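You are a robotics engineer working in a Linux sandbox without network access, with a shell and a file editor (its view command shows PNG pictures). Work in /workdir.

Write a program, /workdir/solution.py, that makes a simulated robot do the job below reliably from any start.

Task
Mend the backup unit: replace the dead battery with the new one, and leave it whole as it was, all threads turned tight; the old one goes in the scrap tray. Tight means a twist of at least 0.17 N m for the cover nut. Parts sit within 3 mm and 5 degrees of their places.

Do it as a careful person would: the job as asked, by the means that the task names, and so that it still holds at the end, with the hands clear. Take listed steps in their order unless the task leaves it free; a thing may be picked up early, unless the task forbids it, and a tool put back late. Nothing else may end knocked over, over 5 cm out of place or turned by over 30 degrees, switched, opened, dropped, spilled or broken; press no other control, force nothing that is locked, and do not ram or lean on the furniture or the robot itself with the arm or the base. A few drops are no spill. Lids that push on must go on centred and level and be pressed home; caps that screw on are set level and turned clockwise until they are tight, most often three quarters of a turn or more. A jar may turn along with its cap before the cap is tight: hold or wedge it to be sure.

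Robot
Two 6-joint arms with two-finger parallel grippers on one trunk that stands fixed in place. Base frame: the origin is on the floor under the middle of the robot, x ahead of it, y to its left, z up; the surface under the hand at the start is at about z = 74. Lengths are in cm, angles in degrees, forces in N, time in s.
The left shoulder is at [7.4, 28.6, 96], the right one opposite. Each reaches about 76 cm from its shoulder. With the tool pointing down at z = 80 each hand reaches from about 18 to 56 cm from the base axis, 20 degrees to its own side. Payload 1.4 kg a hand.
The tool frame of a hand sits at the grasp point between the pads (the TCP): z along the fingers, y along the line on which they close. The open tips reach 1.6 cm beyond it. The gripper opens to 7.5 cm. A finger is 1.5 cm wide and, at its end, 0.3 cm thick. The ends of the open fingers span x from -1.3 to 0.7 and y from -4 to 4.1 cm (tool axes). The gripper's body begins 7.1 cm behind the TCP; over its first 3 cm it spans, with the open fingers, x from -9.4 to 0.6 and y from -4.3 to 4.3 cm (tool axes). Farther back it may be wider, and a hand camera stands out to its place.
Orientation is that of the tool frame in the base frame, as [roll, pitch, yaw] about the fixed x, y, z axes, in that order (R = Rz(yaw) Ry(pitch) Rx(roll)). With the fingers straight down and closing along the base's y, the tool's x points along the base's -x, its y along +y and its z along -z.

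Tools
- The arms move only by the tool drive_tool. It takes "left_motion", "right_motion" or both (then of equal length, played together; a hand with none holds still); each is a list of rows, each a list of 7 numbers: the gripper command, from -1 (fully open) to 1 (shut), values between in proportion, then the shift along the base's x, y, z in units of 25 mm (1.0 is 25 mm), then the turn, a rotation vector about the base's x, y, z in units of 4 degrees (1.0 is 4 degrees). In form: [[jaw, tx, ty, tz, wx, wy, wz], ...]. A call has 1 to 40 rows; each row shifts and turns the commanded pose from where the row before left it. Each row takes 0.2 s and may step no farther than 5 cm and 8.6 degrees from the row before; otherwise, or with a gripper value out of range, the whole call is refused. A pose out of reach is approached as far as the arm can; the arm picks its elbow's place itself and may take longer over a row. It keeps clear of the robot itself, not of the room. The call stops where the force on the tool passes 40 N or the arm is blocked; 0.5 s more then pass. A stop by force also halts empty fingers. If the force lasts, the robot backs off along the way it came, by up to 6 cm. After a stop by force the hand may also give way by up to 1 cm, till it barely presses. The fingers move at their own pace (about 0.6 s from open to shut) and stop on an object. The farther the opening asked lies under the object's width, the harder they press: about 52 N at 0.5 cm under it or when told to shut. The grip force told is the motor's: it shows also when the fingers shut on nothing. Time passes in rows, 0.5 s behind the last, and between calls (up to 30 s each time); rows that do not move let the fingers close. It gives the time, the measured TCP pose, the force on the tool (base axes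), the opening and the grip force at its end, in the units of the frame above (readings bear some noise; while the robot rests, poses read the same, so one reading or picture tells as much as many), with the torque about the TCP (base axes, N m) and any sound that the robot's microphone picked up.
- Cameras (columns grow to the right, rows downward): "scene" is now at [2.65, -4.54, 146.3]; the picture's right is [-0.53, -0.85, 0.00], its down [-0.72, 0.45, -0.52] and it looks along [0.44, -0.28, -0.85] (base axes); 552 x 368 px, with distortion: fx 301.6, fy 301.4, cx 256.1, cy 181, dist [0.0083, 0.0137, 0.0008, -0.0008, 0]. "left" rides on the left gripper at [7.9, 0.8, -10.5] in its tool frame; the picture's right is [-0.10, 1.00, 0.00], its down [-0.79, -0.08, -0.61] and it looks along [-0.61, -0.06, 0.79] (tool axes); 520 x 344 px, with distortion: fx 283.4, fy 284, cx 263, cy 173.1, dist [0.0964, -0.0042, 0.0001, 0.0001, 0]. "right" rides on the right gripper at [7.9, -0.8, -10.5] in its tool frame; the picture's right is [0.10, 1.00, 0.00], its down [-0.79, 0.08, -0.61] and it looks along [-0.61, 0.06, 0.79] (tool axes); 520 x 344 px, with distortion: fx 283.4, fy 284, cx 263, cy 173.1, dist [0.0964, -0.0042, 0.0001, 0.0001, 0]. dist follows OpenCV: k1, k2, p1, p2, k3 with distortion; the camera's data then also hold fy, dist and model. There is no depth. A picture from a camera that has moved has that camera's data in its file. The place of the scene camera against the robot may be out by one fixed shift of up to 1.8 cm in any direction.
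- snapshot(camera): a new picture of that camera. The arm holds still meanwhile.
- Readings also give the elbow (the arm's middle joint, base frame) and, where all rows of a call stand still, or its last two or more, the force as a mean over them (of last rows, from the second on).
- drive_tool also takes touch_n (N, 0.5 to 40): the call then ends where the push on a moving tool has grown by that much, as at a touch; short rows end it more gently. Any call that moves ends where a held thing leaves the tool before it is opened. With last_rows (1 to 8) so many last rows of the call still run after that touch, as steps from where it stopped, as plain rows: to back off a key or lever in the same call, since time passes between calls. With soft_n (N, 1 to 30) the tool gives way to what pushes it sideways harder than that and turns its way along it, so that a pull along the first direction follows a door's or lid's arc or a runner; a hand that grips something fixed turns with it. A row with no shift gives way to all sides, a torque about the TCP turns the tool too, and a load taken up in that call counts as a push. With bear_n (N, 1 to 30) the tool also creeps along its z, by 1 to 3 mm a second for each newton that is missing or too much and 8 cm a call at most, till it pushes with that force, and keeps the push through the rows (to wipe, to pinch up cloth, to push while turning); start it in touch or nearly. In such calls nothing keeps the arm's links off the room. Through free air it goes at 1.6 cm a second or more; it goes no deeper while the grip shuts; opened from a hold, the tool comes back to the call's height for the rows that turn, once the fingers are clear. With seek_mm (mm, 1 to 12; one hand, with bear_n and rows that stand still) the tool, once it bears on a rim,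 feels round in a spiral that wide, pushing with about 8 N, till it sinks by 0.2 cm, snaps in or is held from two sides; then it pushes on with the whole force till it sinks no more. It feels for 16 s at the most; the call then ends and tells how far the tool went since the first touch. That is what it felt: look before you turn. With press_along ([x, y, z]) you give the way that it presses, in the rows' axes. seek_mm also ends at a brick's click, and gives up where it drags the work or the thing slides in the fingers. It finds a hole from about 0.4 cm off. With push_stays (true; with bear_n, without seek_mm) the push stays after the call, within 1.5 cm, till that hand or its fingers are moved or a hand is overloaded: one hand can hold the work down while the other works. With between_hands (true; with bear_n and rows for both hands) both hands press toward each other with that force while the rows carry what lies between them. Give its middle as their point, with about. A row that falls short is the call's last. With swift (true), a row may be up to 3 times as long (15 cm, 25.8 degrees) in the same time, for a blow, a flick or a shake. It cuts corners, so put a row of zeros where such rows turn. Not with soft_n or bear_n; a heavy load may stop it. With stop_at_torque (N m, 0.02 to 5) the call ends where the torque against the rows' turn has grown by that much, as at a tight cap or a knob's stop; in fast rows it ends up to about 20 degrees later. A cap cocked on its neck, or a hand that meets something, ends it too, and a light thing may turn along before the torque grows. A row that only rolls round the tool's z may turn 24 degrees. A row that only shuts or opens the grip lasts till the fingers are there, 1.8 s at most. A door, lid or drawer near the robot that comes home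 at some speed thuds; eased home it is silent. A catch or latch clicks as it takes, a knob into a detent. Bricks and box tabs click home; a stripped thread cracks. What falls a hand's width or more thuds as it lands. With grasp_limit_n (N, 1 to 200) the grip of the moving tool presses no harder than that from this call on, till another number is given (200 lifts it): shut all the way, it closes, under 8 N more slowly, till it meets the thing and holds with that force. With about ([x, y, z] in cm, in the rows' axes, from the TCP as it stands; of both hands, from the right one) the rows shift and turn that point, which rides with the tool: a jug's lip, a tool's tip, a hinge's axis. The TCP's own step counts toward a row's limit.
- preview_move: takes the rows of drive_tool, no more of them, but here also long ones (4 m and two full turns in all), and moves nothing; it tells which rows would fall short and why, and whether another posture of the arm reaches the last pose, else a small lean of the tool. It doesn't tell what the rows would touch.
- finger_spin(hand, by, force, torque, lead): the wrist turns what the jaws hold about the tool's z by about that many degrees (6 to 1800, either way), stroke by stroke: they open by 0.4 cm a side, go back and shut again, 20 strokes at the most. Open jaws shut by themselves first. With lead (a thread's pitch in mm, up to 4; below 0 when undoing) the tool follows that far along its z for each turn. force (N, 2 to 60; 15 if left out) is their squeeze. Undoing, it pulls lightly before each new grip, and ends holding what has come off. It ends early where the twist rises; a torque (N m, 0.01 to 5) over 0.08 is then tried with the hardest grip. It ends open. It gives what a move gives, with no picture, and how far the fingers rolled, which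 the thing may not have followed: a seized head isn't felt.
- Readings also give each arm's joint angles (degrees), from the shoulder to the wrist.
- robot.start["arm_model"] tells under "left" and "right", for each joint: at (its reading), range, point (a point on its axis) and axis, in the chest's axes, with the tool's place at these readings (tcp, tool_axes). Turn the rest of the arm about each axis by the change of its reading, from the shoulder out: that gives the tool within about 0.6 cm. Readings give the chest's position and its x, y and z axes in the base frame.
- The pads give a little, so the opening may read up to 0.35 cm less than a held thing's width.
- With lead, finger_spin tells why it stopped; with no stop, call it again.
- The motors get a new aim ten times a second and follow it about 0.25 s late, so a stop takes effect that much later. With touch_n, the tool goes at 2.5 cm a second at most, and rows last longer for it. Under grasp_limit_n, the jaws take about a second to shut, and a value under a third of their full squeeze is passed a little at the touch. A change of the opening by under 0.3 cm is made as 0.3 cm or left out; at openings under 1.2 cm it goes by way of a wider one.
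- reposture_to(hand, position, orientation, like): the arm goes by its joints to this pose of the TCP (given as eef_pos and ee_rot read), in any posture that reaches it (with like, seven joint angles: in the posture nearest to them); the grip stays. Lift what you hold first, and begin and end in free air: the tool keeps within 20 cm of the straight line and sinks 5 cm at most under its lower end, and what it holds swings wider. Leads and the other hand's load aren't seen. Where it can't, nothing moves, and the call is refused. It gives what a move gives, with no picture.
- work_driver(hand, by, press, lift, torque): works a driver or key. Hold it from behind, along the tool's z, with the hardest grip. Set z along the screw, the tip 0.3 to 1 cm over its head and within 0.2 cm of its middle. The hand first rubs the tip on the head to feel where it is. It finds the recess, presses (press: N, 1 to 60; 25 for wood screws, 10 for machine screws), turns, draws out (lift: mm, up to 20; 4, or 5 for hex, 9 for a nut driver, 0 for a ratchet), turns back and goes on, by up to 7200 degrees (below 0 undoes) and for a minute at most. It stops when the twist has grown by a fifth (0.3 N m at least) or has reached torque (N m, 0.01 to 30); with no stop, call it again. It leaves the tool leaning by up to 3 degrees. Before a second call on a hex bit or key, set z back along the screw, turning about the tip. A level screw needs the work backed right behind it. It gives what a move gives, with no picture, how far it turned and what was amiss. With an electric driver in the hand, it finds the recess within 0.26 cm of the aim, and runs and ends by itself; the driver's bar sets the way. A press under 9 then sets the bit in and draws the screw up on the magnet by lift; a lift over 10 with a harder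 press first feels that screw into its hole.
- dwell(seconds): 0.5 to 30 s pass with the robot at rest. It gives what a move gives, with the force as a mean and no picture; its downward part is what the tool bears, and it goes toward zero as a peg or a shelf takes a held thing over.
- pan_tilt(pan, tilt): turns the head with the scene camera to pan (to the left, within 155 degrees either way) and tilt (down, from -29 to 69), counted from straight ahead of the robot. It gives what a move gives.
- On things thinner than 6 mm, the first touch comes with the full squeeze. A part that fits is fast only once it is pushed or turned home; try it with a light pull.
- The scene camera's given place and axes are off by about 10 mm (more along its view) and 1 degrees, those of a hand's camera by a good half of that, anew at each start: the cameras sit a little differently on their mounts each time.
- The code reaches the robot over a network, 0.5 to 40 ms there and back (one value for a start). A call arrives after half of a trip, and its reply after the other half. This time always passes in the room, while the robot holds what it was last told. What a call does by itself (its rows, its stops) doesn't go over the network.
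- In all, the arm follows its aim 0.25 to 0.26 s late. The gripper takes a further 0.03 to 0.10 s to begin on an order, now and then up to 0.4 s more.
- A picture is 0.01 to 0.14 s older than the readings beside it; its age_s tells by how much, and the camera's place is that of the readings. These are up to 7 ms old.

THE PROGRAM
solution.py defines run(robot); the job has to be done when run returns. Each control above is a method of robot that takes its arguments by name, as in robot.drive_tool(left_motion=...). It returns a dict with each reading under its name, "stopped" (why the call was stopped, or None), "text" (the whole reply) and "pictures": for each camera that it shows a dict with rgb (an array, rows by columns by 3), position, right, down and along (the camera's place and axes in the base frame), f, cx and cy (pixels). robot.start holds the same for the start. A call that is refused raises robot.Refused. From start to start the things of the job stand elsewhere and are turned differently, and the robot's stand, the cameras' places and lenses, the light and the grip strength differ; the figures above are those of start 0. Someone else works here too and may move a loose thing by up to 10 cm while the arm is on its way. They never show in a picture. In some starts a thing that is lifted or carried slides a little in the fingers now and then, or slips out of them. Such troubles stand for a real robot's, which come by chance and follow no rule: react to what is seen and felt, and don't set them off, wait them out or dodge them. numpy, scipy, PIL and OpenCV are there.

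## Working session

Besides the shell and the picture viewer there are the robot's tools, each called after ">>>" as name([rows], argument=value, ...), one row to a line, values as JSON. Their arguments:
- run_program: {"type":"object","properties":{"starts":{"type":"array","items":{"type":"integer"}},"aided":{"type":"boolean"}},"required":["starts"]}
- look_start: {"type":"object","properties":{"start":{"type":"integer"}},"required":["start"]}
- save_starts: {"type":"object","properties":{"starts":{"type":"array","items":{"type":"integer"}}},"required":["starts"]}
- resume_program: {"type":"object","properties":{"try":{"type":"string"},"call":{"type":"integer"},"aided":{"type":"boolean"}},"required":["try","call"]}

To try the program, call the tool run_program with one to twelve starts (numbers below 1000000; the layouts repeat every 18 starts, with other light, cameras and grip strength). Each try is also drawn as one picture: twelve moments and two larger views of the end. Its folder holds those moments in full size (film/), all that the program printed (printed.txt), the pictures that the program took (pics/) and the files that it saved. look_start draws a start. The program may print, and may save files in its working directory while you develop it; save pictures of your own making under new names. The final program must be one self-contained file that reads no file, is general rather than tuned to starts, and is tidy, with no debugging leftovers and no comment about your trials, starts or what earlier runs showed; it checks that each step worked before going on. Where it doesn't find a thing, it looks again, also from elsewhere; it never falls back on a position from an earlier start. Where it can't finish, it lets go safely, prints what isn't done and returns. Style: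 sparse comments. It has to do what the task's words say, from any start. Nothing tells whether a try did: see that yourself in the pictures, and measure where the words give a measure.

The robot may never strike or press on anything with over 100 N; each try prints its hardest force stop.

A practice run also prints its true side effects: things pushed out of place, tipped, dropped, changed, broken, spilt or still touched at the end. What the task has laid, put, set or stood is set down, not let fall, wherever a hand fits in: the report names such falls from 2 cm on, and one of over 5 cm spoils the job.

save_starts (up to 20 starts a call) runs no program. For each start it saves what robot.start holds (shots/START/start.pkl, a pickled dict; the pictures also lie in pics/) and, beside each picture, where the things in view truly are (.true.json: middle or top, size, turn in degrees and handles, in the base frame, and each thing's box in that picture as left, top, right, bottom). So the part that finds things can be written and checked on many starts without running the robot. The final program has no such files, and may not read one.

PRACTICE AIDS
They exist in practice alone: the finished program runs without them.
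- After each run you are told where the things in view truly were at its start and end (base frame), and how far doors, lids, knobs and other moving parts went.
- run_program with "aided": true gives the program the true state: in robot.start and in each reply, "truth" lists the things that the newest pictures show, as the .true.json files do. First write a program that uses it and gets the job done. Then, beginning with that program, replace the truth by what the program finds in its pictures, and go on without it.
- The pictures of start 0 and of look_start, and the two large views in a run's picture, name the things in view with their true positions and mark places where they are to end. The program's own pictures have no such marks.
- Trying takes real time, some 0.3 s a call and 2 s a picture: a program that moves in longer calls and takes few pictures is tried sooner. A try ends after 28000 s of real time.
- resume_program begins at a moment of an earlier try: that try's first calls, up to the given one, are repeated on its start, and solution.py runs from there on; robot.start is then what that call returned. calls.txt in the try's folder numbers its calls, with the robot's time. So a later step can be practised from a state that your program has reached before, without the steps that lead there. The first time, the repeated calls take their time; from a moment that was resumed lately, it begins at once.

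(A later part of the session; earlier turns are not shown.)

```bash
cd /workdir && ls src tmp | head -100 && cat build.py && wc -l src/*
```

```text
src:
a_geometry.py
c_vision.py
d_parts.py
e_ground.py
f_arm.py
g_plan.py
h_bench.py
i_job.py

tmp:
a.png
b.png
bl.py
c.py
c1.pkl
c1.py
c2.py
c3.py
do1.py
e1.py
e10.py
e11.py
e12.py
e13.py
e2.py
e3.py
e4.py
e40.py
e41.py
e42.py
e43.py
e44.py
e4a.txt
e5.py
e6.py
e7.py
e8.py
e9.py
ed.py
elb2.py
elbow.npy
elbow.py
final_040.py
final_070.py
final_077.py
final_cand.py
g.py
g1.py
g1.txt
g2.pkl
g2.py
g3.py
g3_0.pkl
g3_1.pkl
g4.py
g5.py
g6.py
g7.pkl
g7.py
g8.py
g9.py
ground0.pkl
ground1.pkl
ground10.pkl
ground11.pkl
ground12.pkl
ground13.pkl
ground14.pkl
ground15.pkl
ground16.pkl
ground17.pkl
ground2.pkl
ground3.pkl
ground4.pkl
ground5.pkl
ground6.pkl
ground7.pkl
ground8.pkl
ground9.pkl
h1.py
h10.py
h11.py
h12.py
h13.py
h14.py
h2.py
h3.py
h4.py
h5.py
h6.py
h7.py
h8.py
h9.py
inside.py
k.py
m0.png
m1.png
mm.py
mm2.py
import glob,sys
final='final' in sys.argv
files=sorted(glob.glob('/workdir/src/[a-y]_*.py'))+[a for a in sys.argv[1:] if a.endswith('.py')]
text=''.join(open(f).read() for f in files)
if final: text=''.join(l for l in text.splitlines(True) if not l.rstrip().endswith('#DEV'))
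text=text.rstrip()+'\n'
compile(text,'solution.py','exec')
open('/workdir/dev/sol.py','w').write(text)
if 'lib' not in sys.argv: open('/workdir/solution.py','w').write(text)
print(len(text.splitlines()),'lines')
   220 src/a_geometry.py
   387 src/c_vision.py
   160 src/d_parts.py
    98 src/e_ground.py
   234 src/f_arm.py
   249 src/g_plan.py
   355 src/h_bench.py
   476 src/i_job.py
  2179 total
```

```bash
cd /workdir && cat src/f_arm.py src/i_job.py
```

```text
# ---------------------------------------------------------------- the arms

FRICTION = np.array([0.23, 0.88, 0.58, 0.5, 0.45, 0.32])  # how far a motor trails its command
PLAY = np.array([0.16, 0.07, 0.03, 0.07, 0.08, 0.08])  # how far a link trails its motor
STIFFNESS = np.repeat([146, 18], 3)  # N cm per degree
MOST_LEAD = 8.8  # with the command much farther from the tool, the arm counts as blocked
ROW_UNITS = np.repeat([2.5, 4], 3)


class Link:
    """The robot and its latest readings."""

    def __init__(self, robot):
        self.robot, self.readings, self.knocks, self.heard = robot, dict(robot.start), 0, ''
        note_call(robot.start); DEV['calls'] = 0  #DEV

    def call(self, name, **arguments):
        try:
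            reply = getattr(self.robot, name)(**arguments)
        except self.robot.Refused as refusal:
            raise Trouble(f'{name} was refused ({refusal})') from refusal
        self.readings.update(reply)
        self.heard += str(reply.get('heard') or '')
        note_call(reply)  #DEV
        if reply.get('heard'): log('HEARD', reply['heard'])  #DEV
        knocked = 'passed its limit' in (reply.get('stopped') or '')
        self.knocks = self.knocks + 1 if knocked else max(self.knocks - 0.1, 0)
        if knocked and self.knocks > 6:
            raise Stuck('an arm keeps meeting something')
        return reply


class Arm:
    """A soft arm. Joint angles and poses are calibrated ones; commands allow for friction and load."""

    def __init__(self, link, name):
        self.link, self.name, self.side = link, name, 1 if name == 'left' else -1
        self.offset, self.play, self.base = np.zeros(6), np.zeros(6), np.eye(4)
        self.mount, self.mount_fit, self.jaw = None, -1.0, -1.0
        self.load, self.hold, self.weight = None, None, 0.0
        self.lag = np.r_[np.zeros(6), FRICTION]  # the error of the commanded pose, and the joints' friction
        self.doubt = np.diag(0.07 * self.lag) ** 2
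        self._read()
        self._rebase()

    def _rebase(self, doubt=0.25):
        """Rows only tell changes to the robot's command; takes it to be the measured pose now."""
        self.aim, self.aim_q, self.heading = fk(self.side, self.raw), self.raw, np.zeros(6)
        self.lag[:6] = self.doubt[:6] = self.doubt[:, :6] = 0
        self.doubt[:6, :6] = np.diag(doubt * np.repeat([1, 1.6], 3)) ** 2

    def restart(self):
        self._rebase()
        self.link.call('reposture_to', hand=self.name, position=self.reading('eef_pos').tolist(),
                       orientation=self.reading('ee_rot').tolist(), like=self.reading('joint angles').tolist())
        self._read()

    def reading(self, key):
        return np.array(self.link.readings[f'{self.name}_{key}'])

    def _read(self):
        q, scale = np.delete(self.reading('joint angles'), 2), np.repeat([200, 33], 3)
        T = pose(Rotation.from_euler('xyz', self.reading('ee_rot'), degrees=True).as_matrix(), self.reading('eef_pos'))
        J = scale[:, None] * jacobian(self.side, q)
        self.raw = q + np.linalg.solve(J.T @ J + 1100 * np.eye(6), J.T @ (scale * gap(fk(self.side, q), T)))

    def fk(self, q):
        return self.base @ fk(self.side, q)

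    def ik(self, T):
        return ik(self.side, inv(self.base) @ T)

    def room(self, T):
        return slack(self.ik(T) - self.offset)

    @property
    def q(self):
        return self.raw + self.offset + self.play

    @property
    def T(self):
        return self.fk(self.q)

    @property
    def width(self):
        return float(self.reading('width'))

    def _send(self, aims, **options):
        rows = []
        for T in aims:
            for U in between(self.aim, T, *((14, 25.5) if options.get('swift') else (4.9, 8.5))):
                row = (gap(self.aim, U) / ROW_UNITS).round(2)
                rows.append([self.jaw, *row.tolist()])
                self.aim = shifted(self.aim, row * ROW_UNITS)
        for i in range(0, len(rows), 40):
            reply = self.link.call('drive_tool', **{self.name + '_motion': rows[i:i + 40]}, **options)
            self._read()
            keep('moves3', dict(call=DEV['calls'], arm=self.name, raw=self.raw, aim=self.aim, aim_q=self.aim_q, heading=self.heading, weight=self.weight, mode=DEV.get('mode'), F=self.reading('contact_force'), M=self.reading('torque'), lag=self.lag.copy(), width=self.width, stopped=reply['stopped'], rows=len(rows) - i))  #DEV
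            if reply['stopped']:
                log('STOPPED', reply['stopped'])  #DEV
                self._rebase(0.25 if 'torque' in reply['stopped'] else 2)
                return False
        return True

    def _rubbing(self, q):
        """The way and the share in which each joint's friction acts; the shoulder's grows with the reach."""
        reach = norm((apply(fk(self.side, q), -WRIST_TO_TCP) - shoulder(self.side))[:2])
        return self.heading * [1, 0.1 + reach / 44, 1, 1, 1, 1]

    def follow(self, path, free=True, push=0.0, pull=(0, 0), opening=None, **options):
        """Goes through joint angles; if met, pushes down and pulls along so hard. Free moves teach the lag."""
        start = at = turned_at = self.q
        aims = []
        if opening is not None:
            self.jaw, aims = float(np.clip(1 - opening / 3.75, -1, 1)), [self.aim]
        for q in path:
            go = np.abs(q - at) > 0.06
            turned_at = np.where(go & (np.sign(q - at) != self.heading), at, turned_at)
            self.heading, at = np.where(go, np.sign(q - at), self.heading), np.where(go, q, at)
            trailing = self.heading * PLAY + self._rubbing(q) * self.lag[6:]
            self.aim_q = np.where(go, q - self.offset + trailing, self.aim_q)
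            J = jacobian(self.side, q)[:3]
            lead = self.aim_q + self.offset - q + np.r_[pull, self.weight - push] @ np.degrees(J) / STIFFNESS
            command = q - self.offset + lead / max(1, norm(J @ lead) / MOST_LEAD)
            aims.append(shifted(fk(self.side, np.clip(command, *LIMITS.T)), self.lag[:6]))
        DEV['mode'] = dict(free=free, push=push, n=len(path), options=options, start=start - self.offset, at=at - self.offset, turned_at=turned_at - self.offset)  #DEV
        arrived = self._send(aims, **options)
        self.play = np.clip(turned_at - self.raw - self.offset, -PLAY, PLAY)
        if arrived and free and not push:
            miss = gap(self.T, self.fk(at))
            if norm(miss[:3]) > 3.5 or norm(miss[3:]) > 7:
                log('SHORT', self.q - at)  #DEV
                self.restart()
                return False
            self._learn((at != start) & ((self.q - turned_at) * self.heading > np.where(turned_at == start, 0.02, 2.5)))
        return arrived

    def _learn(self, moved):
        """A Kalman step on the lag, from the joints that have come to rest behind their command."""
        self.doubt += np.diag(np.r_[np.repeat([0.013, 0.06], 3), 0.01 * FRICTION]) ** 2
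        if moved.any():
            spread, rubbing = np.linalg.pinv(jacobian(self.side, self.raw), 1e-3), self._rubbing(self.raw)
            H = np.c_[spread, np.diag(rubbing)][moved]
            miss = (self.aim_q - self.raw - rubbing * self.lag[6:])[moved]
            S = H @ self.doubt @ H.T + np.diag(0.12 * (0.3 + FRICTION[moved])) ** 2 + 0.003 * H[:, :3] @ H[:, :3].T
            K = self.doubt @ H.T @ np.linalg.inv(S * max(1, miss @ np.linalg.solve(S, miss) / 12))
            self.lag, self.doubt = self.lag + K @ miss, self.doubt - K @ H @ self.doubt
            self.aim_q = self.aim_q - spread @ K[:6] @ miss

    def line(self, T, step=2.5, **options):
        end, d = self.ik(T), gap(self.T, T)
        if slack(end - self.offset) < -4:
            raise Trouble(f'the {self.name} arm does not reach')
        shares = eased(max(norm(d[:3]), np.abs(end - self.q).max() / 3) / step)
        return self.follow(self.ik(shifted(self.T, shares[:, None] * d)), **options)

    def nudge(self, T, point=(0, 0, 0), tolerance=(0.05, 0.05, 0.1, 0.6, 0.6, 0.4), **options):
        """A fine step towards T with those joints that are worth unsticking."""
        J = jacobian(self.side, self.q, point) / np.array(tolerance)[:, None]
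        miss = gap(self.T @ pose(p=point), T @ pose(p=point)) / tolerance

        def step(use):
            dq = np.linalg.lstsq(J * use, miss, rcond=None)[0]
            return dq * (np.abs(dq) > 0.07)

        def cost(dq):
            scatter = (dq != 0) * np.where(np.sign(dq) == self.heading, 0.05, 0.12) * (0.4 + FRICTION)
            return ((J @ dq - miss) ** 2).sum() + ((J * scatter) ** 2).sum()

        return self.follow([self.q + min(map(step, itertools.product((0, 1), repeat=6)), key=cost)], **options)

    def settle(self, T, within):
        for _ in range(4):
            miss = norm(gap(self.T, T)[:3])
            if miss > 0.5:
                self.line(T, step=1)
            elif miss > within:
                self.nudge(T)

    def pulls(self, T, height):
        """Pulls lightly at what is gripped at the pose T; tells whether it comes up."""
        self.line(raised(T, height), step=0.4, push=-1.5)
        log('pull', gap(T, self.T), self.reading('contact_force'))  #DEV
        return self.T[2, 3] > T[2, 3] + 0.45 * height

    def snap_home(self):
        """Presses a push fit straight down, ever harder; tells whether it was heard to snap."""
        for force in (18, 24, 30):
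            if 'snap' not in self.link.heard:
                self._send([self.aim] * 12, bear_n=force, press_along=[0, 0, -1])
                log('bear', force, self.T[:3, 3], self.reading('contact_force'), self.reading('torque'))  #DEV
        self.restart()
        log('eased', self.T[:3, 3], self.reading('contact_force'), self.reading('torque'))  #DEV
        return 'snap' in self.link.heard

    def relax(self):
        """Brings the command to where the arm is, so that it stays there when it lets go."""
        self.heading, self.aim_q = np.zeros(6), self.raw
        self.follow([self.q], free=False)

    def grip(self, opening, **options):
        self.follow([], free=False, opening=opening, **options)

    def points(self):
        """Points on the hand and on what it holds, in tool axes."""
        points = hand_with_fingers(self.width)
        return np.vstack([points, apply(inv(self.hold.T), self.load.points)]) if self.load else points

    def links(self):
        """Convex sets of points round the upper arm, the forearm and the hand."""
        cube = np.transpose(combos(*[(-5.5, 5.5)] * 3))
        joints = shoulder(self.side), self.reading('elbow'), apply(self.T, [-4.4, 0, -24])
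        return [np.vstack([a + cube, b + cube]) for a, b in zip(joints, joints[1:])] + [apply(self.T, self.points())]

    def _snapshot(self):
        return View(self.link.call('snapshot', camera=self.name)['pictures'][self.name])

    def find_mount(self):
        """Measures how the camera sits on the hand."""
        self.grip(5.5)
        view = self._snapshot()
        match = view.fit_fingers(self.width, inv(view.camera) @ fk(self.side, self.raw))
        log('mount', match.fit, untwist(inv(inv(view.camera) @ fk(self.side, self.raw)) @ match.T))  #DEV
        if match.fit > self.mount_fit:
            self.mount, self.mount_fit = match.T, match.fit

    def look(self):
        view = self._snapshot()
        view.camera = self.T @ inv(self.mount)
        view.hide_fingers(self.width, self.mount)
        keep_view(view, self.name, self.link.readings, mount=self.mount, raw=self.raw, offset=self.offset, heading=self.heading, play=self.play, base=self.base)  #DEV
        return view


# ---------------------------------------------------------------- handling the parts

TIGHT = 0.4  # N m as read, well over what the job asks plus the joints' friction
SEARCH = [(0, 0)] * 3 + [r * rz(137.5 * k)[:2, 0] for k, r in enumerate(0.1 * np.sqrt(np.arange(1, 14)))]
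SLIPS = [((0.25, 0.06, 0.25, 0.7, 2.5, 1), 1.15), ((0.9, 0.08, 0.9, 1, 3, 1.5), 1), ((0.5, 0.08, 0.5, 1, 10, 1.5), 1)]


class Job(Bench):
    slid = ()  # the directions in which a drag has failed

    def holder(self, thing):
        return next((arm for arm in self.arms if arm.load is thing), None)

    def gauge(self, arm, view):
        """Measures how the load lies in the hand: as before, shifted, or tilted between the pads."""
        self.check_load(arm)
        thing, supposed, others, found = arm.load, arm.T @ inv(arm.hold.T), self.placed(), []
        for spread, favour in [((0.6, 0.6, 0.6, 10, 3, 3), 1)] if arm.hold.skew else SLIPS:
            match = view.track(thing.shape, supposed, spread, others, arm.T)
            change = untwist(inv(arm.T) @ match.T @ arm.hold.T) / [0.9, 1, 0.9, 9, 10, 9]
            likeness = max(view.likeness(thing.shape, match.T, others), 0.05)
            found.append((favour * match.fit * match.count * likeness * np.exp(-0.03 * change @ change), match))
            keep_track(view, self, 'gauge', thing, supposed, spread, self.placed(), arm.T, match)  #DEV
        match = max(found, key=lambda f: f[0])[1]
        log('gauge', thing.name, 'fit', match.fit, match.count, 'in tool', untwist(inv(arm.T) @ match.T @ arm.hold.T), 'width', arm.width, np.array([f[0] for f in found]))  #DEV
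        if match.fit > 0.48:
            arm.hold.T = inv(match.T) @ arm.T

    def reach(self, thing, arm, grip):
        """Brings the open fingers round the thing; gives its measured pose."""
        planned_for, above = thing.T, raised(thing.T @ grip.T, HOVER)
        arm.grip(grip.opening)
        self.swing(arm, above)
        try:
            seen = self.see(thing, arm.look())
        except Elsewhere:  # something may hide it from here
            seen = self.inspect(thing, arm)
            self.swing(arm, above)
        if norm(gap(planned_for, seen)[:2]) > 2:
            raise Trouble(f'the {thing.name} has moved')
        if thing.shape is NUT and not thing.inside:
            seen = pose(arm.T[:3, :3] @ grip.T[:3, :3].T, seen[:3, 3])
        T = seen @ grip.T
        if min(arm.room(T), arm.room(raised(T, HOVER))) < 1:
            thing.shun(grip)
            raise Trouble(f'the {thing.name} is out of reach')
        if norm(gap(arm.T, T)[:2]) > 0.25:
            arm.line(raised(T, HOVER - 0.7))
        arm.settle(T, 0.15)
        log('reach', thing.name, gap(arm.T, T))  #DEV
        if norm(gap(arm.T, T)[:3]) > 0.6:
            arm.line(raised(T, HOVER))
            thing.shun(grip)
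            raise Trouble(f'the fingers are held off the {thing.name}')
        return seen

    def close(self, thing, arm, grip, force=200):
        arm.grip(0, grasp_limit_n=force)
        log('closed', arm.width, gap(thing.T @ grip.T, arm.T))  #DEV
        if not -0.4 < arm.width - grip.width < 0.4 + abs(grip.skew) / 20:
            log('bad width', arm.width)  #DEV
            arm.grip(grip.opening)
            arm.line(raised(arm.T, HOVER))
            if thing.inside:
                self.check_seat(thing, arm)
            thing.shun(grip)
            raise Trouble(f'the {thing.name} was missed')
< truncated lines 302-421 >
... not arm.snap_home()):
            arm.line(raised(T, thing.lift), step=1, free=False)
            raise Trouble(f'the {thing.name} does not go home')
        self.let_go(arm, HOVER)
        thing.inside = True
        self.note(self.case, self.case.T)
        self.check_seat(thing, arm)

    def check_seat(self, thing, arm):
        """Raises unless the part, just let go, is seen to sit in its place."""
        for T in [None, *self.viewpoints(arm, thing.T[:3, 3], 10, 2)]:
            if T is not None:
                self.try_swing(arm, T)
            view, seat = arm.look(), self.case.T @ thing.seat
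            with contextlib.suppress(Elsewhere):
                seat = self.see(self.case, view) @ thing.seat
            match = view.track(thing.shape, seat, (0.3, 0.3, 0.3, 2, 2, 2), self.placed(thing))
            log('seat', thing.name, match.fit, untwist(inv(seat) @ match.T))  #DEV
            keep_track(view, self, 'seat', thing, seat, (0.3, 0.3, 0.3, 2, 2, 2), self.placed(thing), seat, match)  #DEV
            if match.fit > 0.4 and sits(untwist(inv(seat) @ match.T)):
                return
        thing.inside, thing.astray = False, True
        raise Elsewhere(thing)

    def plan(self, thing, goal, without=()):
        """A route to the goal: the unit, the tray or, with None, a spot on the table."""
        held = (arm := self.holder(thing)) and (arm, arm.hold)
        claims = [claim for other in self.things if other is not thing for claim in other.claims]
        for kept_free, berth in [(claims, BERTH)] * bool(claims) + [([], BERTH), ([], NARROW_BERTH)]:
            terrain = self.terrain(thing, *without, claims=kept_free, berth=berth)
            if goal is self.case:
                goals, costs = (self.case.T @ thing.seat)[None], np.zeros(1)
            elif goal is self.tray:
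                goals, costs = tray_spots(self.tray.T)
            else:
                goals, costs = terrain.spots(thing)
                costs = costs + norm(goals[:, :2, 3] - self.case.T[:2, 3]) / 30
            seated = goal is self.case and Terrain(self.bare, self.clutter, [(CASE, self.case.T)] + [
                (t.shape, t.T) for t in self.lying(thing, self.case) if not t.inside or thing is not self.new])
            route = plan_route(self.arms, terrain, thing, goals, costs, seated, goal is not None, held)
            log('route', thing.name, show_route(route))  #DEV
            if route:
                break
        return route

    def carry(self, thing, leg, goal):
        arm, fitting = leg.arm, leg.final and goal is self.case
        blind = fitting and thing is self.cover  # the cover in the hand hides the unit
        if not arm.load:
            if blind:
                self.swing(arm, raised(leg.target @ leg.grip.T, HOVER))
                self.see(self.case, arm.look())
            self.take(thing, arm, leg.grip)
            if leg.grip.skew:  # how it has come to lie in the hand calls for a new plan
                return
        if not fitting:
            return self.put(arm, leg.target, goal if leg.final else None)
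        try:
            self.fit(arm)
        except Trouble as trouble:
            if not arm.load:
                raise
            log('TROUBLE in fit', trouble)  #DEV
            self.recover(trouble)
            thing.shun(leg.grip)
            self.move(thing)
            raise Trouble(f'the {thing.name} is not fitted') from trouble

    def arrived(self, thing, goal):
        if self.holder(thing) or thing.inside:
            return False
        return tray_margin(inv(goal.T) @ thing.T) > -0.8 if goal is self.tray else not (goal or thing.astray)

    def move(self, thing, goal=None):
        for _ in range(8):
            if self.arrived(thing, goal):
                return
            route = self.plan(thing, goal)
            if route:
                self.carry(thing, route[0], goal)
                if route[0].final and goal is self.case:
                    return
            elif thing is self.new and not self.holder(thing) and not thing.inside:
                self.draw_nearer()
            elif not self.make_way(thing, goal):
                break
        raise Trouble(f'there is no way to move the {thing.name}')

    def make_way(self, thing, goal):
        """Moves a part that lies in the thing's way to another spot; tells whether there was one."""
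        for other in () if self.holder(thing) else self.lying(thing, self.case, self.tray):
            if not other.inside and not self.arrived(other, self.tray):
                thing.claims = [leg.claim(thing) for leg in self.plan(thing, goal, (other,))]
                if thing.claims and (route := self.plan(other, None)):
                    self.carry(other, route[0], None)
                    return True
        return False

    def drag(self, arm, seen, start, end):
        """Drags the new battery by a pad pressed on its top, in stretches too short for the pad to slip off."""
        battery, pad = self.new, [0, DRAG_OPENING / 2 * np.sign(start[2, 1]), 1.6]
        way, length, led = unit(gap(start, end)[:3]), norm(gap(start, end)[:3]), 0.0
        push = 8 + 2 * (way @ seen[:3, 0]) ** 2
        arm.settle(raised(start, 0.7), 0.3)
        arm.line(start, step=0.3, push=7)
        log('pushed', push, gap(start, arm.T), arm.reading('contact_force'))  #DEV
        while led < length + 1.5 and gap(arm.T, end)[:3] @ way > 0.4:
            before, at = arm.T, apply(inv(seen) @ arm.T, pad)[:2]
            stretch = min(1.2, *([4.55, 1.85] - at * np.sign(way @ seen[:3, :2])))
            led += stretch
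            T = pose(p=led * way) @ start
            if stretch < 0.35 or arm.room(T) < 0:
                break
            if not arm.line(T, step=0.3, push=push, pull=0.4 * push * way[:2]):
                push = max(push - 2, 6)
            log('pushed', at, led, gap(T, arm.T)[:3], arm.reading('contact_force'))  #DEV
            battery.T = battery.T @ dragged(at, 0.7 * gap(before, arm.T)[:3] @ seen[:3, :3])
            try:
                seen = self.see(battery, arm.look())
            except Elsewhere:
                break
        arm.relax()
        if arm.T[2, 3] < start[2, 3] - 0.9:  # a fingertip that leans on the mat catches in it
            tip = pose(p=apply(arm.T, np.multiply(pad, [1, -1, 1])))
            arm.line(tip @ pose(rot(20 * unit(np.cross(UP, arm.T[:3, 2])))) @ inv(tip) @ arm.T, step=1, free=False)
        arm.line(raised(arm.T, HOVER + 1), step=1)

    def draw_nearer(self):
        battery, planned_for = self.new, self.new.T
        arm, start, end, after = plan_drag(self.arms, self.terrain(battery), battery, self.slid)
        log('push', arm.name, start[:3, 3], end[:3, 3], arm.ik(start).round(), 'expect', after[:2, 3], yaw_of(after))  #DEV
        arm.grip(DRAG_OPENING)
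        self.swing(arm, raised(start, HOVER))
        seen = self.see(battery, arm.look())
        if norm(untwist(inv(planned_for) @ battery.T) / [1, 1, 1, 5, 5, 5]) < 1.2:
            self.drag(arm, seen, *seen @ inv(planned_for) @ [start, end])
        arm.grip(7.5)
        self.persist(self.inspect, battery)
        log('pushed to', battery.T[:2, 3], yaw_of(battery.T))  #DEV
        if norm(gap(planned_for, battery.T)[:2]) < norm(gap(planned_for, after)[:2]) / 3:
            self.slid += (unit(gap(start, end)[:3]),)

    def prepare(self):
        """Brings the new battery within one carry of the unit, and keeps room for the big moves."""
        removed = (*self.nuts, self.cover, self.bar, self.bridge)
        for _ in range(14):
            route = self.plan(self.new, self.case)
            if self.holder(self.new) and len(route) < 2:
                self.move(self.new)
            elif len(route) > 1:
                self.carry(self.new, route[0], self.case)
            elif route := route or self.plan(self.new, self.case, removed):
                break
            else:
                self.draw_nearer()
        else:
            raise Trouble('the new battery is out of reach')
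        self.new.claims = [leg.claim(self.new) for leg in route]
        for thing, goal, without in ((self.dead, self.tray, removed), (self.cover, None, self.nuts)):
            thing.claims = [leg.claim(thing) for leg in self.plan(thing, goal, without)]

    def unscrew(self, nut):
        if nut.inside:
            stroke = plan_stroke(itertools.product(self.arms, nut.grips), self.terrain(nut), nut, nut.T)
            arm, grip, span = stroke.arm, stroke.grip, stroke.high - stroke.low
            log('stroke', arm.name, grip.lean, stroke.low, stroke.high, stroke.best)  #DEV
            stroke.axis = self.reach(nut, arm, grip.turned(stroke.low))
            for turned in range(span, 12 * 360, span):
                self.close(nut, arm, grip, 40)
                start, end = arm.T[2, 3], stroke.at(stroke.high)
                stroke.turn(stroke.high, 12, push=-2.5)
                log('undo', turned, gap(end, arm.T), arm.reading('contact_force'), arm.reading('torque'), arm.width)  #DEV
                may_be_free = arm.T[2, 3] > start + 0.3 or turned > 5.5 * 360
                if may_be_free and all(arm.pulls(end, height) for height in (1, 2)):
                    break
                stroke.let_go()
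                stroke.axis = raised(stroke.axis, PITCH * span / 360 * (turned < 6.5 * 360))
                stroke.turn(stroke.low, 20)
                log('back', gap(stroke.at(stroke.low), arm.T))  #DEV
            else:
                arm.line(raised(arm.T, HOVER))
                raise Trouble(f'the {nut.name} does not come off')
            self.lift(nut, arm, grip, stroke.axis @ pose(rz(stroke.high)))
        self.move(nut)

    def start_nut(self, nut):
        """Brings the nut onto its stud, or the fingers round it if it is there; gives the stroke to turn it."""
        terrain, arm, yaws = self.terrain(nut), self.holder(nut), np.arange(0, 360, 15)
        ways = [(arm, arm.hold)] if arm else list(itertools.product(self.arms, nut.grips))
        if not arm and not nut.inside:
            places = nut.T @ pose(rz(yaws))
            efforts = {(a, g): terrain.effort(a, places @ g.T, g.opening, HOVER) for a, g in ways}
            ways = [way for way in ways if efforts[way].min() < np.inf]
        stroke = plan_stroke(ways, terrain, nut, self.case.T @ nut.seat)
        arm, grip = stroke.arm, stroke.grip
        log('stroke', arm.name, grip.lean, stroke.low, stroke.high, stroke.best)  #DEV
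        if nut.inside:
            stroke.axis = self.reach(nut, arm, grip.turned(stroke.best))
            return stroke
        if not arm.load:
            again = sum(places[:, :3, 0] @ way > 0.8 for way in nut.tried)
            nut.T = places[(efforts[arm, grip] + 10 * again).argmin()]
            nut.tried.append(nut.T[:3, 0])
            self.take(nut, arm, grip)
        stroke.axis, stroke.grip = raised(self.insert(arm, stroke.best) @ pose(rz(-stroke.best)), 0.5), arm.hold
        arm.load, arm.weight, nut.inside = None, 0.0, True
        self.note(self.case, self.case.T)
        return stroke

    def wrench(self, nut, stroke):
        """Gives a nut that has run down small further turns; tells whether it bears the full twist."""
        arm, start = stroke.arm, np.clip(stroke.best + 20, stroke.low + 40, stroke.high)
        stroke.turn(start, 20)
        self.close(nut, arm, stroke.grip, 38)
        for yaw in start - np.arange(3, 46, 3):
            stroke.turn(yaw, 2, push=2.5)
            log('wrench', start - yaw, start - stroke.yaw(), arm.reading('torque'), arm.width)  #DEV
            tight = arm.reading('torque')[2] > TIGHT
            if tight:
                break
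        stroke.let_go()
        return tight

    def screw(self, nut):
        if nut.astray:
            self.move(nut)
        stroke = self.start_nut(nut)
        arm, turned, stops, tight = stroke.arm, 0, 0, False
        while not tight and turned < 9 * 360 and stops < 6:
            self.close(nut, arm, stroke.grip, 30)
            start = stroke.yaw()
            stopped = not stroke.turn(stroke.low, 12, push=2.5, stop_at_torque=0.3) or arm.reading('torque')[2] > 0.3
            log('do', turned, stopped, False, gap(stroke.at(stroke.yaw()), arm.T), arm.reading('contact_force'), arm.reading('torque'), arm.width)  #DEV
            gain = max(start - stroke.yaw(), 20)
            turned, stops = turned + gain, stops + stopped
            stroke.let_go()
            stroke.grip = next(grip for grip in nut.grips if grip.lean == stroke.grip.lean)
            stroke.axis = raised(stroke.axis, -PITCH * gain / 360 * (turned < 6.5 * 360))
            tight = stopped and self.wrench(nut, stroke)
            if not tight:
                stroke.turn(stroke.high, 20)
        arm.line(raised(arm.T, HOVER), step=1)
        try:
            self.check_seat(nut, arm)
        except Elsewhere as trouble:
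            self.recover(trouble)
            self.unscrew(nut)
            raise Trouble(f'the {nut.name} does not run down') from trouble
        if not tight:
            raise Trouble(f'the {nut.name} does not get tight')

    def stand_down(self):
        """Sets down whatever is held and takes the hands away."""
        for arm in self.arms:
            with contextlib.suppress(Trouble, Stuck):
                if arm.load:
                    self.move(arm.load)
            with contextlib.suppress(Trouble, Stuck):
                if arm.load:
                    arm.line(raised(arm.T, TABLE - (arm.T @ inv(arm.hold.T))[2, 3]), step=1, free=False, touch_n=10)
                    self.let_go(arm, HOVER)
                self.withdraw(arm)

    def steps(self):
        return [('find the things', self.survey),
                ('bring the new battery within reach', self.prepare),
                *((f'take off the {nut.name}', self.unscrew, nut) for nut in self.nuts),
                *((f'take off the {part.name}', self.move, part) for part in (self.cover, self.bar, self.bridge)),
                ('put the dead battery in the scrap tray', self.move, self.dead, self.tray),
                *((f'fit the {part.name}', self.move, part, self.case)
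                  for part in (self.new, self.bridge, self.bar, self.cover)),
                *((f'tighten the {nut.name}', self.screw, nut) for nut in self.nuts),
                ('clear the hands', self.withdraw, *self.arms)]


def run(robot):
    job = Job(robot)
    steps = job.steps()
    first = restore(job, globals())  #DEV
    for i, (_, *step) in enumerate(steps):
        if i < first: continue  #DEV
        checkpoint(job, i, _)  #DEV
        try:
            job.persist(*step)
        except Exception as trouble:
            import traceback; traceback.print_exc()  #DEV
            job.stand_down()
            print(f'Stopped: {trouble}. Not done: ' + '; '.join(name for name, *_ in steps[i:]) + '.')
            return
    print('The battery is replaced and the unit is closed.')
```

```bash
cd /workdir && cat src/h_bench.py
```

```text
# ---------------------------------------------------------------- moving about the bench and looking

HOME = np.array([-55.0, -5, 92, 75, 90, 0])


def sits(offset):
    """Whether a part that is so far off its seat counts as sitting in it."""
    return norm(offset[:2]) < 0.4 and offset[2] < 0.25 and norm(offset[3:5]) < 3.5 and abs(offset[5]) < 10


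def pierced(T, placed):
    """Whether other things would run through a battery with the pose T."""
    points = np.vstack([apply(inv(T) @ U, shape.edges[:, :3]) for shape, U in placed])
    return (np.abs(points - [0, 0, 2.6]) < [3.9, 1.2, 1.7]).all(1).sum() > 5


class Bench:
    """What is known of the things, and how the arms move among them and look at them."""

    def __init__(self, robot):
        self.link = Link(robot)
        self.arms = [Arm(self.link, name) for name in ('left', 'right')]
        self.case, self.tray = Thing('backup unit', CASE), Thing('scrap tray', TRAY)
        self.nuts = [make_nut(f'{side} nut', stud) for side, stud in zip(('left', 'right'), STUDS)]
        self.cover, self.bar, self.bridge = make_cover(), make_bar(), make_bridge()
        self.dead, self.new = make_battery('dead battery', DEAD), make_battery('new battery', NEW)
        for part in (*self.nuts, self.cover, self.bar, self.bridge, self.dead):
            part.inside = True
        self.things = [self.case, self.tray, *self.nuts, self.cover, self.bar, self.bridge, self.dead, self.new]
        self.bare, self.clutter = heights([]) > 0, heights([])
        self.head_error = np.zeros(3)

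    def lying(self, *without):
        without += tuple(arm.load for arm in self.arms)
        return [thing for thing in self.things if thing.T is not None and thing not in without]

    def placed(self, *without):
        return [(thing.shape, thing.T) for thing in self.lying(*without)]

    def terrain(self, *without, claims=(), berth=BERTH):
        return Terrain(self.bare, self.clutter, self.placed(*without), claims, berth)

    def obstacles(self):
        return grown(np.maximum(heights(self.placed()), self.clutter), 2)

    def note(self, thing, T):
        """Takes a measured pose as the thing's, set level on what carries it."""
        if thing.shape is NUT and not thing.inside:
            T = pose(rz(bearing(T[:3, 3])), T[:3, 3])
        if thing is self.bar and T[:2, 0] @ thing.T[:2, 0] < 0:  # it looks the same both ways
            T = T @ pose(rz(180))
        if thing.astray:
            off_seat, off_table = untwist(inv(self.case.T @ thing.seat) @ T), T @ inv(thing.rest)
            thing.inside = norm(off_seat[:2]) < 0.5 and (thing.shape is NUT or sits(off_seat))
            thing.astray = not thing.inside and (off_table[2, 3] > TABLE + 0.9 or off_table[2, 2] < 0.99)
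            T = self.case.T @ thing.seat if thing.inside else T
        if thing is self.case or thing.inside:
            U = T @ inv(thing.seat)
            self.case.T = standing(*apply(U, [0, 0, 6])[:2], yaw_of(U))
            for part in self.things:
                if part.inside:
                    part.T = self.case.T @ part.seat
        elif thing.astray:
            thing.T = T
        else:
            thing.T = raised(levelled(T @ inv(thing.rest)), 0.4 * (thing is self.dead)) @ thing.rest

    def shape_of(self, thing):
        """The thing's shape; for the unit, with what can be seen of the parts in it."""
        if thing is not self.case:
            return thing.shape
        shape = SHELL if self.cover.inside else CASE
        for part in self.nuts if self.cover.inside else self.things:
            if part.inside:
                shape = shape.plus(part.shape, part.seat[:3, 3])
        return shape

    def travel(self, arm, q):
        """Goes up as far as needed, across and down to the joint angles q."""
        layer, points, u = self.obstacles(), arm.points(), np.linspace(0, 1, 30)[:, None]
        for _ in range(3):
            out, back = rising(arm.side, arm.q), rising(arm.side, q)
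            for i, j in sorted(itertools.product(range(len(out)), repeat=2), key=lambda k: k[0] + k[1] + 0.1 * max(k)):
                if clearance(layer, arm.fk(out[i] + u * (back[j] - out[i])), points).min() > 2.5:
                    break
            else:
                raise Trouble(f'the {arm.name} arm has no free way')
            arrived = arm.follow(paced(arm.side, [*out[:i + 1], *back[j::-1]]))
            log('travel', arm.name, i, j, q.round(), 'miss', arm.q - q)  #DEV
            self.check_load(arm)
            if arrived:
                return
        raise Trouble(f'the {arm.name} arm is held up')

    def check_load(self, arm):
        """Raises if the load has left the fingers."""
        thing = arm.load
        if thing and arm.width < 0.5:
            thing.T, thing.astray = levelled(arm.T @ inv(arm.hold.T)), True
            log('DROPPED', thing.name, gap(self.case.T @ thing.seat, arm.T @ inv(arm.hold.T)))  #DEV
            arm.load, arm.weight = None, 0.0
            arm.relax()
            arm.grip(7.5)
            raise Elsewhere(thing)

    def withdraw(self, *arms):
        for arm in arms:
            if np.abs(arm.q - HOME).max() > 8:
                self.travel(arm, HOME)

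    def swing(self, arm, T):
        if arm.room(T) < 1:
            raise Trouble(f'the {arm.name} arm does not reach')
        self.withdraw(*(other for other in self.arms if other is not arm))
        self.travel(arm, arm.ik(T))

    def try_swing(self, arm, T):
        try:
            self.swing(arm, T)
        except Elsewhere:
            raise
        except Trouble:
            return False
        return True

    def viewpoints(self, arm, point, distance, count, most_lean=50):
        """Tool poses, as unlike as may be, from which the hand's camera shows the point."""
        yaw, lean, d = combos(range(-180, 180, 15), range(-20, most_lean + 1, 10), distance + np.arange(0, 30, 3))
        R = down(yaw, lean)
        T = pose(R, point - d[:, None] * (R @ [-0.25, 0, 0.97]))
        q = arm.ik(T) - arm.offset
        good = (slack(q) > 10) & (q[:, 0] < 50) & (q[:, 0] > -110) & (norm(T[:, :2, 3] - shoulder(arm.side)[:2]) > 18)
        good[good] = clearance(self.obstacles(), T[good], arm.points()) > 4
        if not good.any():
            return []
        good &= d <= d[good].min() + 7
        T, q = T[good], q[good] * [1, 1, 1, 1, 1, 0.6]
        chosen = [np.argmin(d[good] + np.abs(lean[good] - 10) / 5 + np.abs(q[:, 4:] - [90, 0]).sum(1) / 8)]
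        while len(chosen) < min(count, len(q)):
            chosen.append(norm(q[:, None] - q[chosen]).min(1).argmax())
        return list(T[chosen])

    def nearest(self, point):
        """The arms, the free ones and the nearer first."""
        return sorted(self.arms, key=lambda arm: (arm.load is not None, norm(point[:2] - shoulder(arm.side)[:2])))

    def glance(self, pan=None):
        """A picture of the scene camera, with the arms in it marked."""
        if pan is not None:
            self.link.call('pan_tilt', pan=float(pan), tilt=55.0)
        view = View(self.link.call('snapshot', camera='scene')['pictures']['scene'])
        view.camera[:3, 3] -= self.head_error
        view.hide(solid for arm in self.arms for solid in arm.links())
        keep_view(view, 'scene', self.link.readings)  #DEV
        return view

    def loads(self):
        return [(arm.load.shape, arm.T @ inv(arm.hold.T)) for arm in self.arms if arm.load]

    def see(self, thing, view):
        """Measures a thing near its known pose. Gives the pose as the arm that looks must take it."""
        if thing.inside:
            return self.see(self.case, view) @ thing.seat
        shape, others = self.shape_of(thing), self.loads()
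        others += [(t.shape, t.T) for t in self.lying(thing) if not (t.inside and thing is self.case)]
        frame = pose(p=apply(thing.T, shape.blocks().mean((0, 1))))
        level, found = [(0.4, 0.4, 0.2, 0.6, 0.6, 1.5), (1.5, 1.5, 0.45, 1, 1, 5)], []
        for spread in [(1, 1, 1, 6, 6, 6)] if thing.astray else level:
            match = view.track(shape, thing.T, spread, others, frame)
            likeness = view.likeness(shape, match.T, others)
            log('see', thing.name, spread[0], 'fit', match.fit, match.count, 'like', likeness, gap(thing.T, match.T), 'err', error(thing.name, match.T, thing.shape))  #DEV
            keep_track(view, self, 'see', thing, thing.T, spread, others, frame, match)  #DEV
            if match.fit > 0.42 and match.count > 25 and likeness > (0.2 if match.fit > 0.65 else 0.4):
                found.append(match)
                if match.fit > 0.6:
                    break
        if not found:
            raise Elsewhere(thing)
        T = max(found, key=lambda match: match.fit).T
        self.note(thing, T)
        return T

    def confirm(self, thing, near):
        """Raises unless the head's picture or, if that shows too little, the near one bears out the thing's pose."""
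        others = self.placed(thing) + self.loads()
        for view in (self.glance(bearing(thing.T[:3, 3])), near):
            match = view.track(thing.shape, thing.T, (0.6, 0.6, 0.3, 0.6, 0.6, 1.5), others)
            log('confirm', match.fit, match.count, view.likeness(thing.shape, match.T, others), gap(thing.T, match.T))  #DEV
            if match.count > 60:
                break
        if norm(gap(thing.T, match.T)[:2]) > 1.8 or view.likeness(thing.shape, match.T, others) < 0.45:
            raise Elsewhere(thing)

    def spot(self, thing, view, centre, radius):
        """Searches a picture for a thing that lies on the table."""
        avoid = [t.T[:3, 3] for t in self.lying(thing, self.tray) if not t.inside]
        under = [(TRAY, self.tray.T)] if thing is self.dead else []
        T, score = view.search(self.shape_of(thing), centre, radius, thing.rest, avoid, under, (0.5, 1, 1))
        log('spot', thing.name, score, T is not None and (T[:3, 3], yaw_of(T).round()), 'err', T is not None and error(thing.name, T, thing.shape))  #DEV
        thing.hunch = [T[:3, 3]] if score > 0.3 else []
        if score > 0.5:
            self.note(thing, T)
        return score > 0.5

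    def spot_fallen(self, thing, views):
        """Searches pictures for a thing that may lie anyhow; takes the pose that they all bear out best."""
        def support(T):
            matches = [view.track(thing.shape, T, (0.4, 0.4, 0.4, 3, 3, 3), others) for view in views]
            return np.mean([m.fit * view.likeness(thing.shape, m.T, others, True) for view, m in zip(views, matches)])

        others, over_seat = self.placed(thing), raised(self.case.T @ thing.seat, 1)
        avoid = [nut.T[:3, 3] for nut in self.nuts if nut is not thing and thing.shape is NUT]
        rests, jammed = [thing.rest, *(pose(p=height * UP) for height in (2, 4.3, 6.6, 8.9))], [over_seat]
        battery = thing in (self.dead, self.new)
        if battery:
            rests += [raised(rolled(roll), height) for roll in (-90, 90, 180) for height in (0, 3)]
            jammed += [raised(over_seat, -0.7) @ rolled(roll) for roll in (-45, 45)]
        poses = [view.track(thing.shape, T, (1, 1, 1, 8, 8, 8), others, T @ pose(p=2 * UP)).T
                 for view in views for T in jammed]
        poses += [view.search(thing.shape, thing.T[:3, 3], 18, rest, avoid, others, (1, 8, 8))[0]
                  for view in views for rest in rests]
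        poses = [T for T in poses if T is not None and not (battery and pierced(T, others))]
        score, T = max(((support(T), T) for T in poses), key=lambda f: f[0], default=(0, None))
        log('fallen', thing.name, score, T is not None and (T[:3, 3], rotvec(T[:3, :3]), untwist(inv(self.case.T @ thing.seat) @ T), error(thing.name, T, thing.shape)))  #DEV
        if score > 0.12:
            self.note(thing, T)
        return score > 0.12

    def inspect(self, thing, *arms):
        """Goes to measure a thing from near by, and from other sides if need be."""
        looked = False
        for arm in arms or self.nearest(thing.T[:3, 3]):
            for T in self.viewpoints(arm, thing.T[:3, 3] + 3 * UP, 12, 4):
                if self.try_swing(arm, T):
                    looked = True
                    with contextlib.suppress(Elsewhere):
                        return self.see(thing, arm.look())
            if looked:
                break
        raise Elsewhere(thing) if looked or arms else Trouble(f'no hand can look at the {thing.name}')

    def views(self, centre, count):
        """Goes to look at a place from the hands, steeply first."""
        poses = [(arm, T) for most_lean in (20, 50) for arm in self.nearest(centre)
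                 for T in self.viewpoints(arm, np.r_[centre[:2], TABLE], 22, 3, most_lean)]
        for arm, T in poses[:count]:
            if self.try_swing(arm, T):
                yield arm.look()

    def find(self, thing, centres, radius):
        """Searches round the centres, from the head and then from the hands."""
        if thing.astray and self.spot_fallen(thing, list(self.views(centres[0], 3))):
            return
        if thing.shape is not NUT:
            self.withdraw(*self.arms)
            if self.spot(thing, self.glance(bearing(centres[0])), centres[0], radius):
                return
        for count, centre in itertools.product((1, 7), centres):
            if any(self.spot(thing, view, centre, radius) for view in self.views(centre, count)):
                return
        raise Trouble(f'the {thing.name} is not found')

    def recover(self, trouble):
        if isinstance(trouble, Elsewhere):
            self.find(trouble.thing, [trouble.thing.T[:3, 3]], 15)

    def persist(self, action, *arguments):
        """Does something, trying again after a setback and looking for what has been moved."""
        for tries_left in range(5, -1, -1):
            try:
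                return action(*arguments)
            except Trouble as trouble:
                log('TROUBLE', trouble)  #DEV
                if not tries_left:
                    raise
                self.recover(trouble)

    def calibrate(self, arm, first):
        """Finds the errors of the arm's joint readings from pictures of the closed unit."""
        middle, pivot, seen = pose(p=COVER_TOP * UP), pose(p=shoulder(arm.side)), []
        known = np.r_[self.case.T[:2, 3], yaw_of(self.case.T)]
        spread = [0.7, 0.7, 0.7, 4, 3, 3, 3, 3, 3, 0.6, 0.6, 0.3, *[10 if first else 0.02] * 3]

        def base(x):
            return pivot @ twist(x[6:12]) @ inv(pivot)

        def misfit(x):
            """x holds the errors of the joints, of the shoulder's pose and of the unit's place."""
            q, units = map(np.array, zip(*seen))
            hands = base(x) @ fk(arm.side, q + x[:6])
            misses = [untwist(T) for T in inv(standing(*known + x[12:]) @ middle) @ hands @ units @ middle]
            misses = (misses / np.repeat([0.12, 0.3], 3)).ravel()
            # The errors turn the hand by degrees, but shift the fingertips little.
            tips = (hands - fk(arm.side, q))[:, :3, 3].mean(0)
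            return np.r_[misses / (1 + misses ** 2 / 4) ** 0.25, tips / 0.3, x / spread]

        for T in self.viewpoints(arm, apply(self.case.T, COVER_TOP * UP), 7, 9):
            if not self.try_swing(arm, T):
                continue
            view = arm.look()
            doubt = (0.6, 0.6, 0.3, 1, 1, 1.5) if seen else (1.5, 1.5, 0.4, 3, 3, 3)
            match = view.track(CLOSED, self.case.T, doubt, frame=pose(p=arm.T[:3, 3]))
            log('calibration view', match.fit, gap(self.case.T, match.T))  #DEV
            keep_track(view, self, 'cal', self.case, self.case.T, doubt, [], pose(p=arm.T[:3, 3]), match)  #DEV
            if match.fit > 0.7:
                seen.append((arm.raw + arm.play, inv(arm.T) @ view.track(CLOSED, match.T, (0.3, 0.3, 0.3, 2, 2, 2)).T))
                x = least_squares(misfit, np.zeros(15)).x
                arm.offset, arm.base = x[:6], base(x)
                if first:
                    self.note(self.case, standing(*known + x[12:]))
                log('offset', x, 'rms', np.sqrt((misfit(x)[:-18].reshape(-1, 6) ** 2).mean(0)), 'err', error('backup unit', standing(*known + x[12:]), CASE))  #DEV
            if len(seen) == (7 if first else 5):
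                break
        if first and len(seen) < 3:
            raise Elsewhere(self.case)

    def survey(self):
        pan = self.link.robot.start['head pan, tilt'][0]
        before = self.glance(pan)
        for arm in self.arms:
            arm.find_mount()
            arm.restart()
            self.travel(arm, HOME)
            arm.find_mount()
            arm.grip(7.5)
        view = self.glance().filled(before)
        ahead = rz(pan) @ [55, 0, 0]
        if not self.spot(self.case, view, ahead, 40):
            self.find(self.case, self.case.hunch + [rz(pan + turn) @ [50, 0, 0] for turn in (25, 0, -25, 50, -50)], 25)
            self.withdraw(*self.arms)
            view = self.glance(bearing(self.case.T[:3, 3]))
        seen_from_head = self.case.T
        missing = [t for t in (self.new, self.tray) if not self.spot(t, view, (ahead + self.case.T[:3, 3]) / 2, 55)]
        self.bare, self.clutter = bare_ground(view, self.case.T, self.placed())
        for thing in missing:
            self.find(thing, [*thing.hunch, *self.hiding_places(view)], 20)
        for arm in self.nearest(self.case.T[:3, 3]):
            self.persist(self.calibrate, arm, not any(a.offset.any() for a in self.arms))
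        self.head_error = seen_from_head[:3, 3] - self.case.T[:3, 3]
        log('head error', self.head_error)  #DEV
        view.camera[:3, 3] -= self.head_error
        for thing in (self.tray, self.new):
            if thing not in missing:
                thing.T = pose(p=-self.head_error) @ thing.T
            self.persist(self.inspect, thing)
        self.bare, self.clutter = bare_ground(view, self.case.T, self.placed())

    def hiding_places(self, view):
        """Points near the known things round which the head has seen no bare table, nearest first."""
        points = np.transpose(combos(np.arange(0, 76, 15.0), np.arange(-75, 76, 15.0), [TABLE]))
        known = np.array([thing.T[:3, 3] for thing in self.lying()])
        far = norm(points[:, None] - known).min(1) + 30 * view.shows(view.project(apply(inv(view.camera), points)))
        return points[np.argsort(far + 30 * self.bare[cells(points)])[:8]]
```

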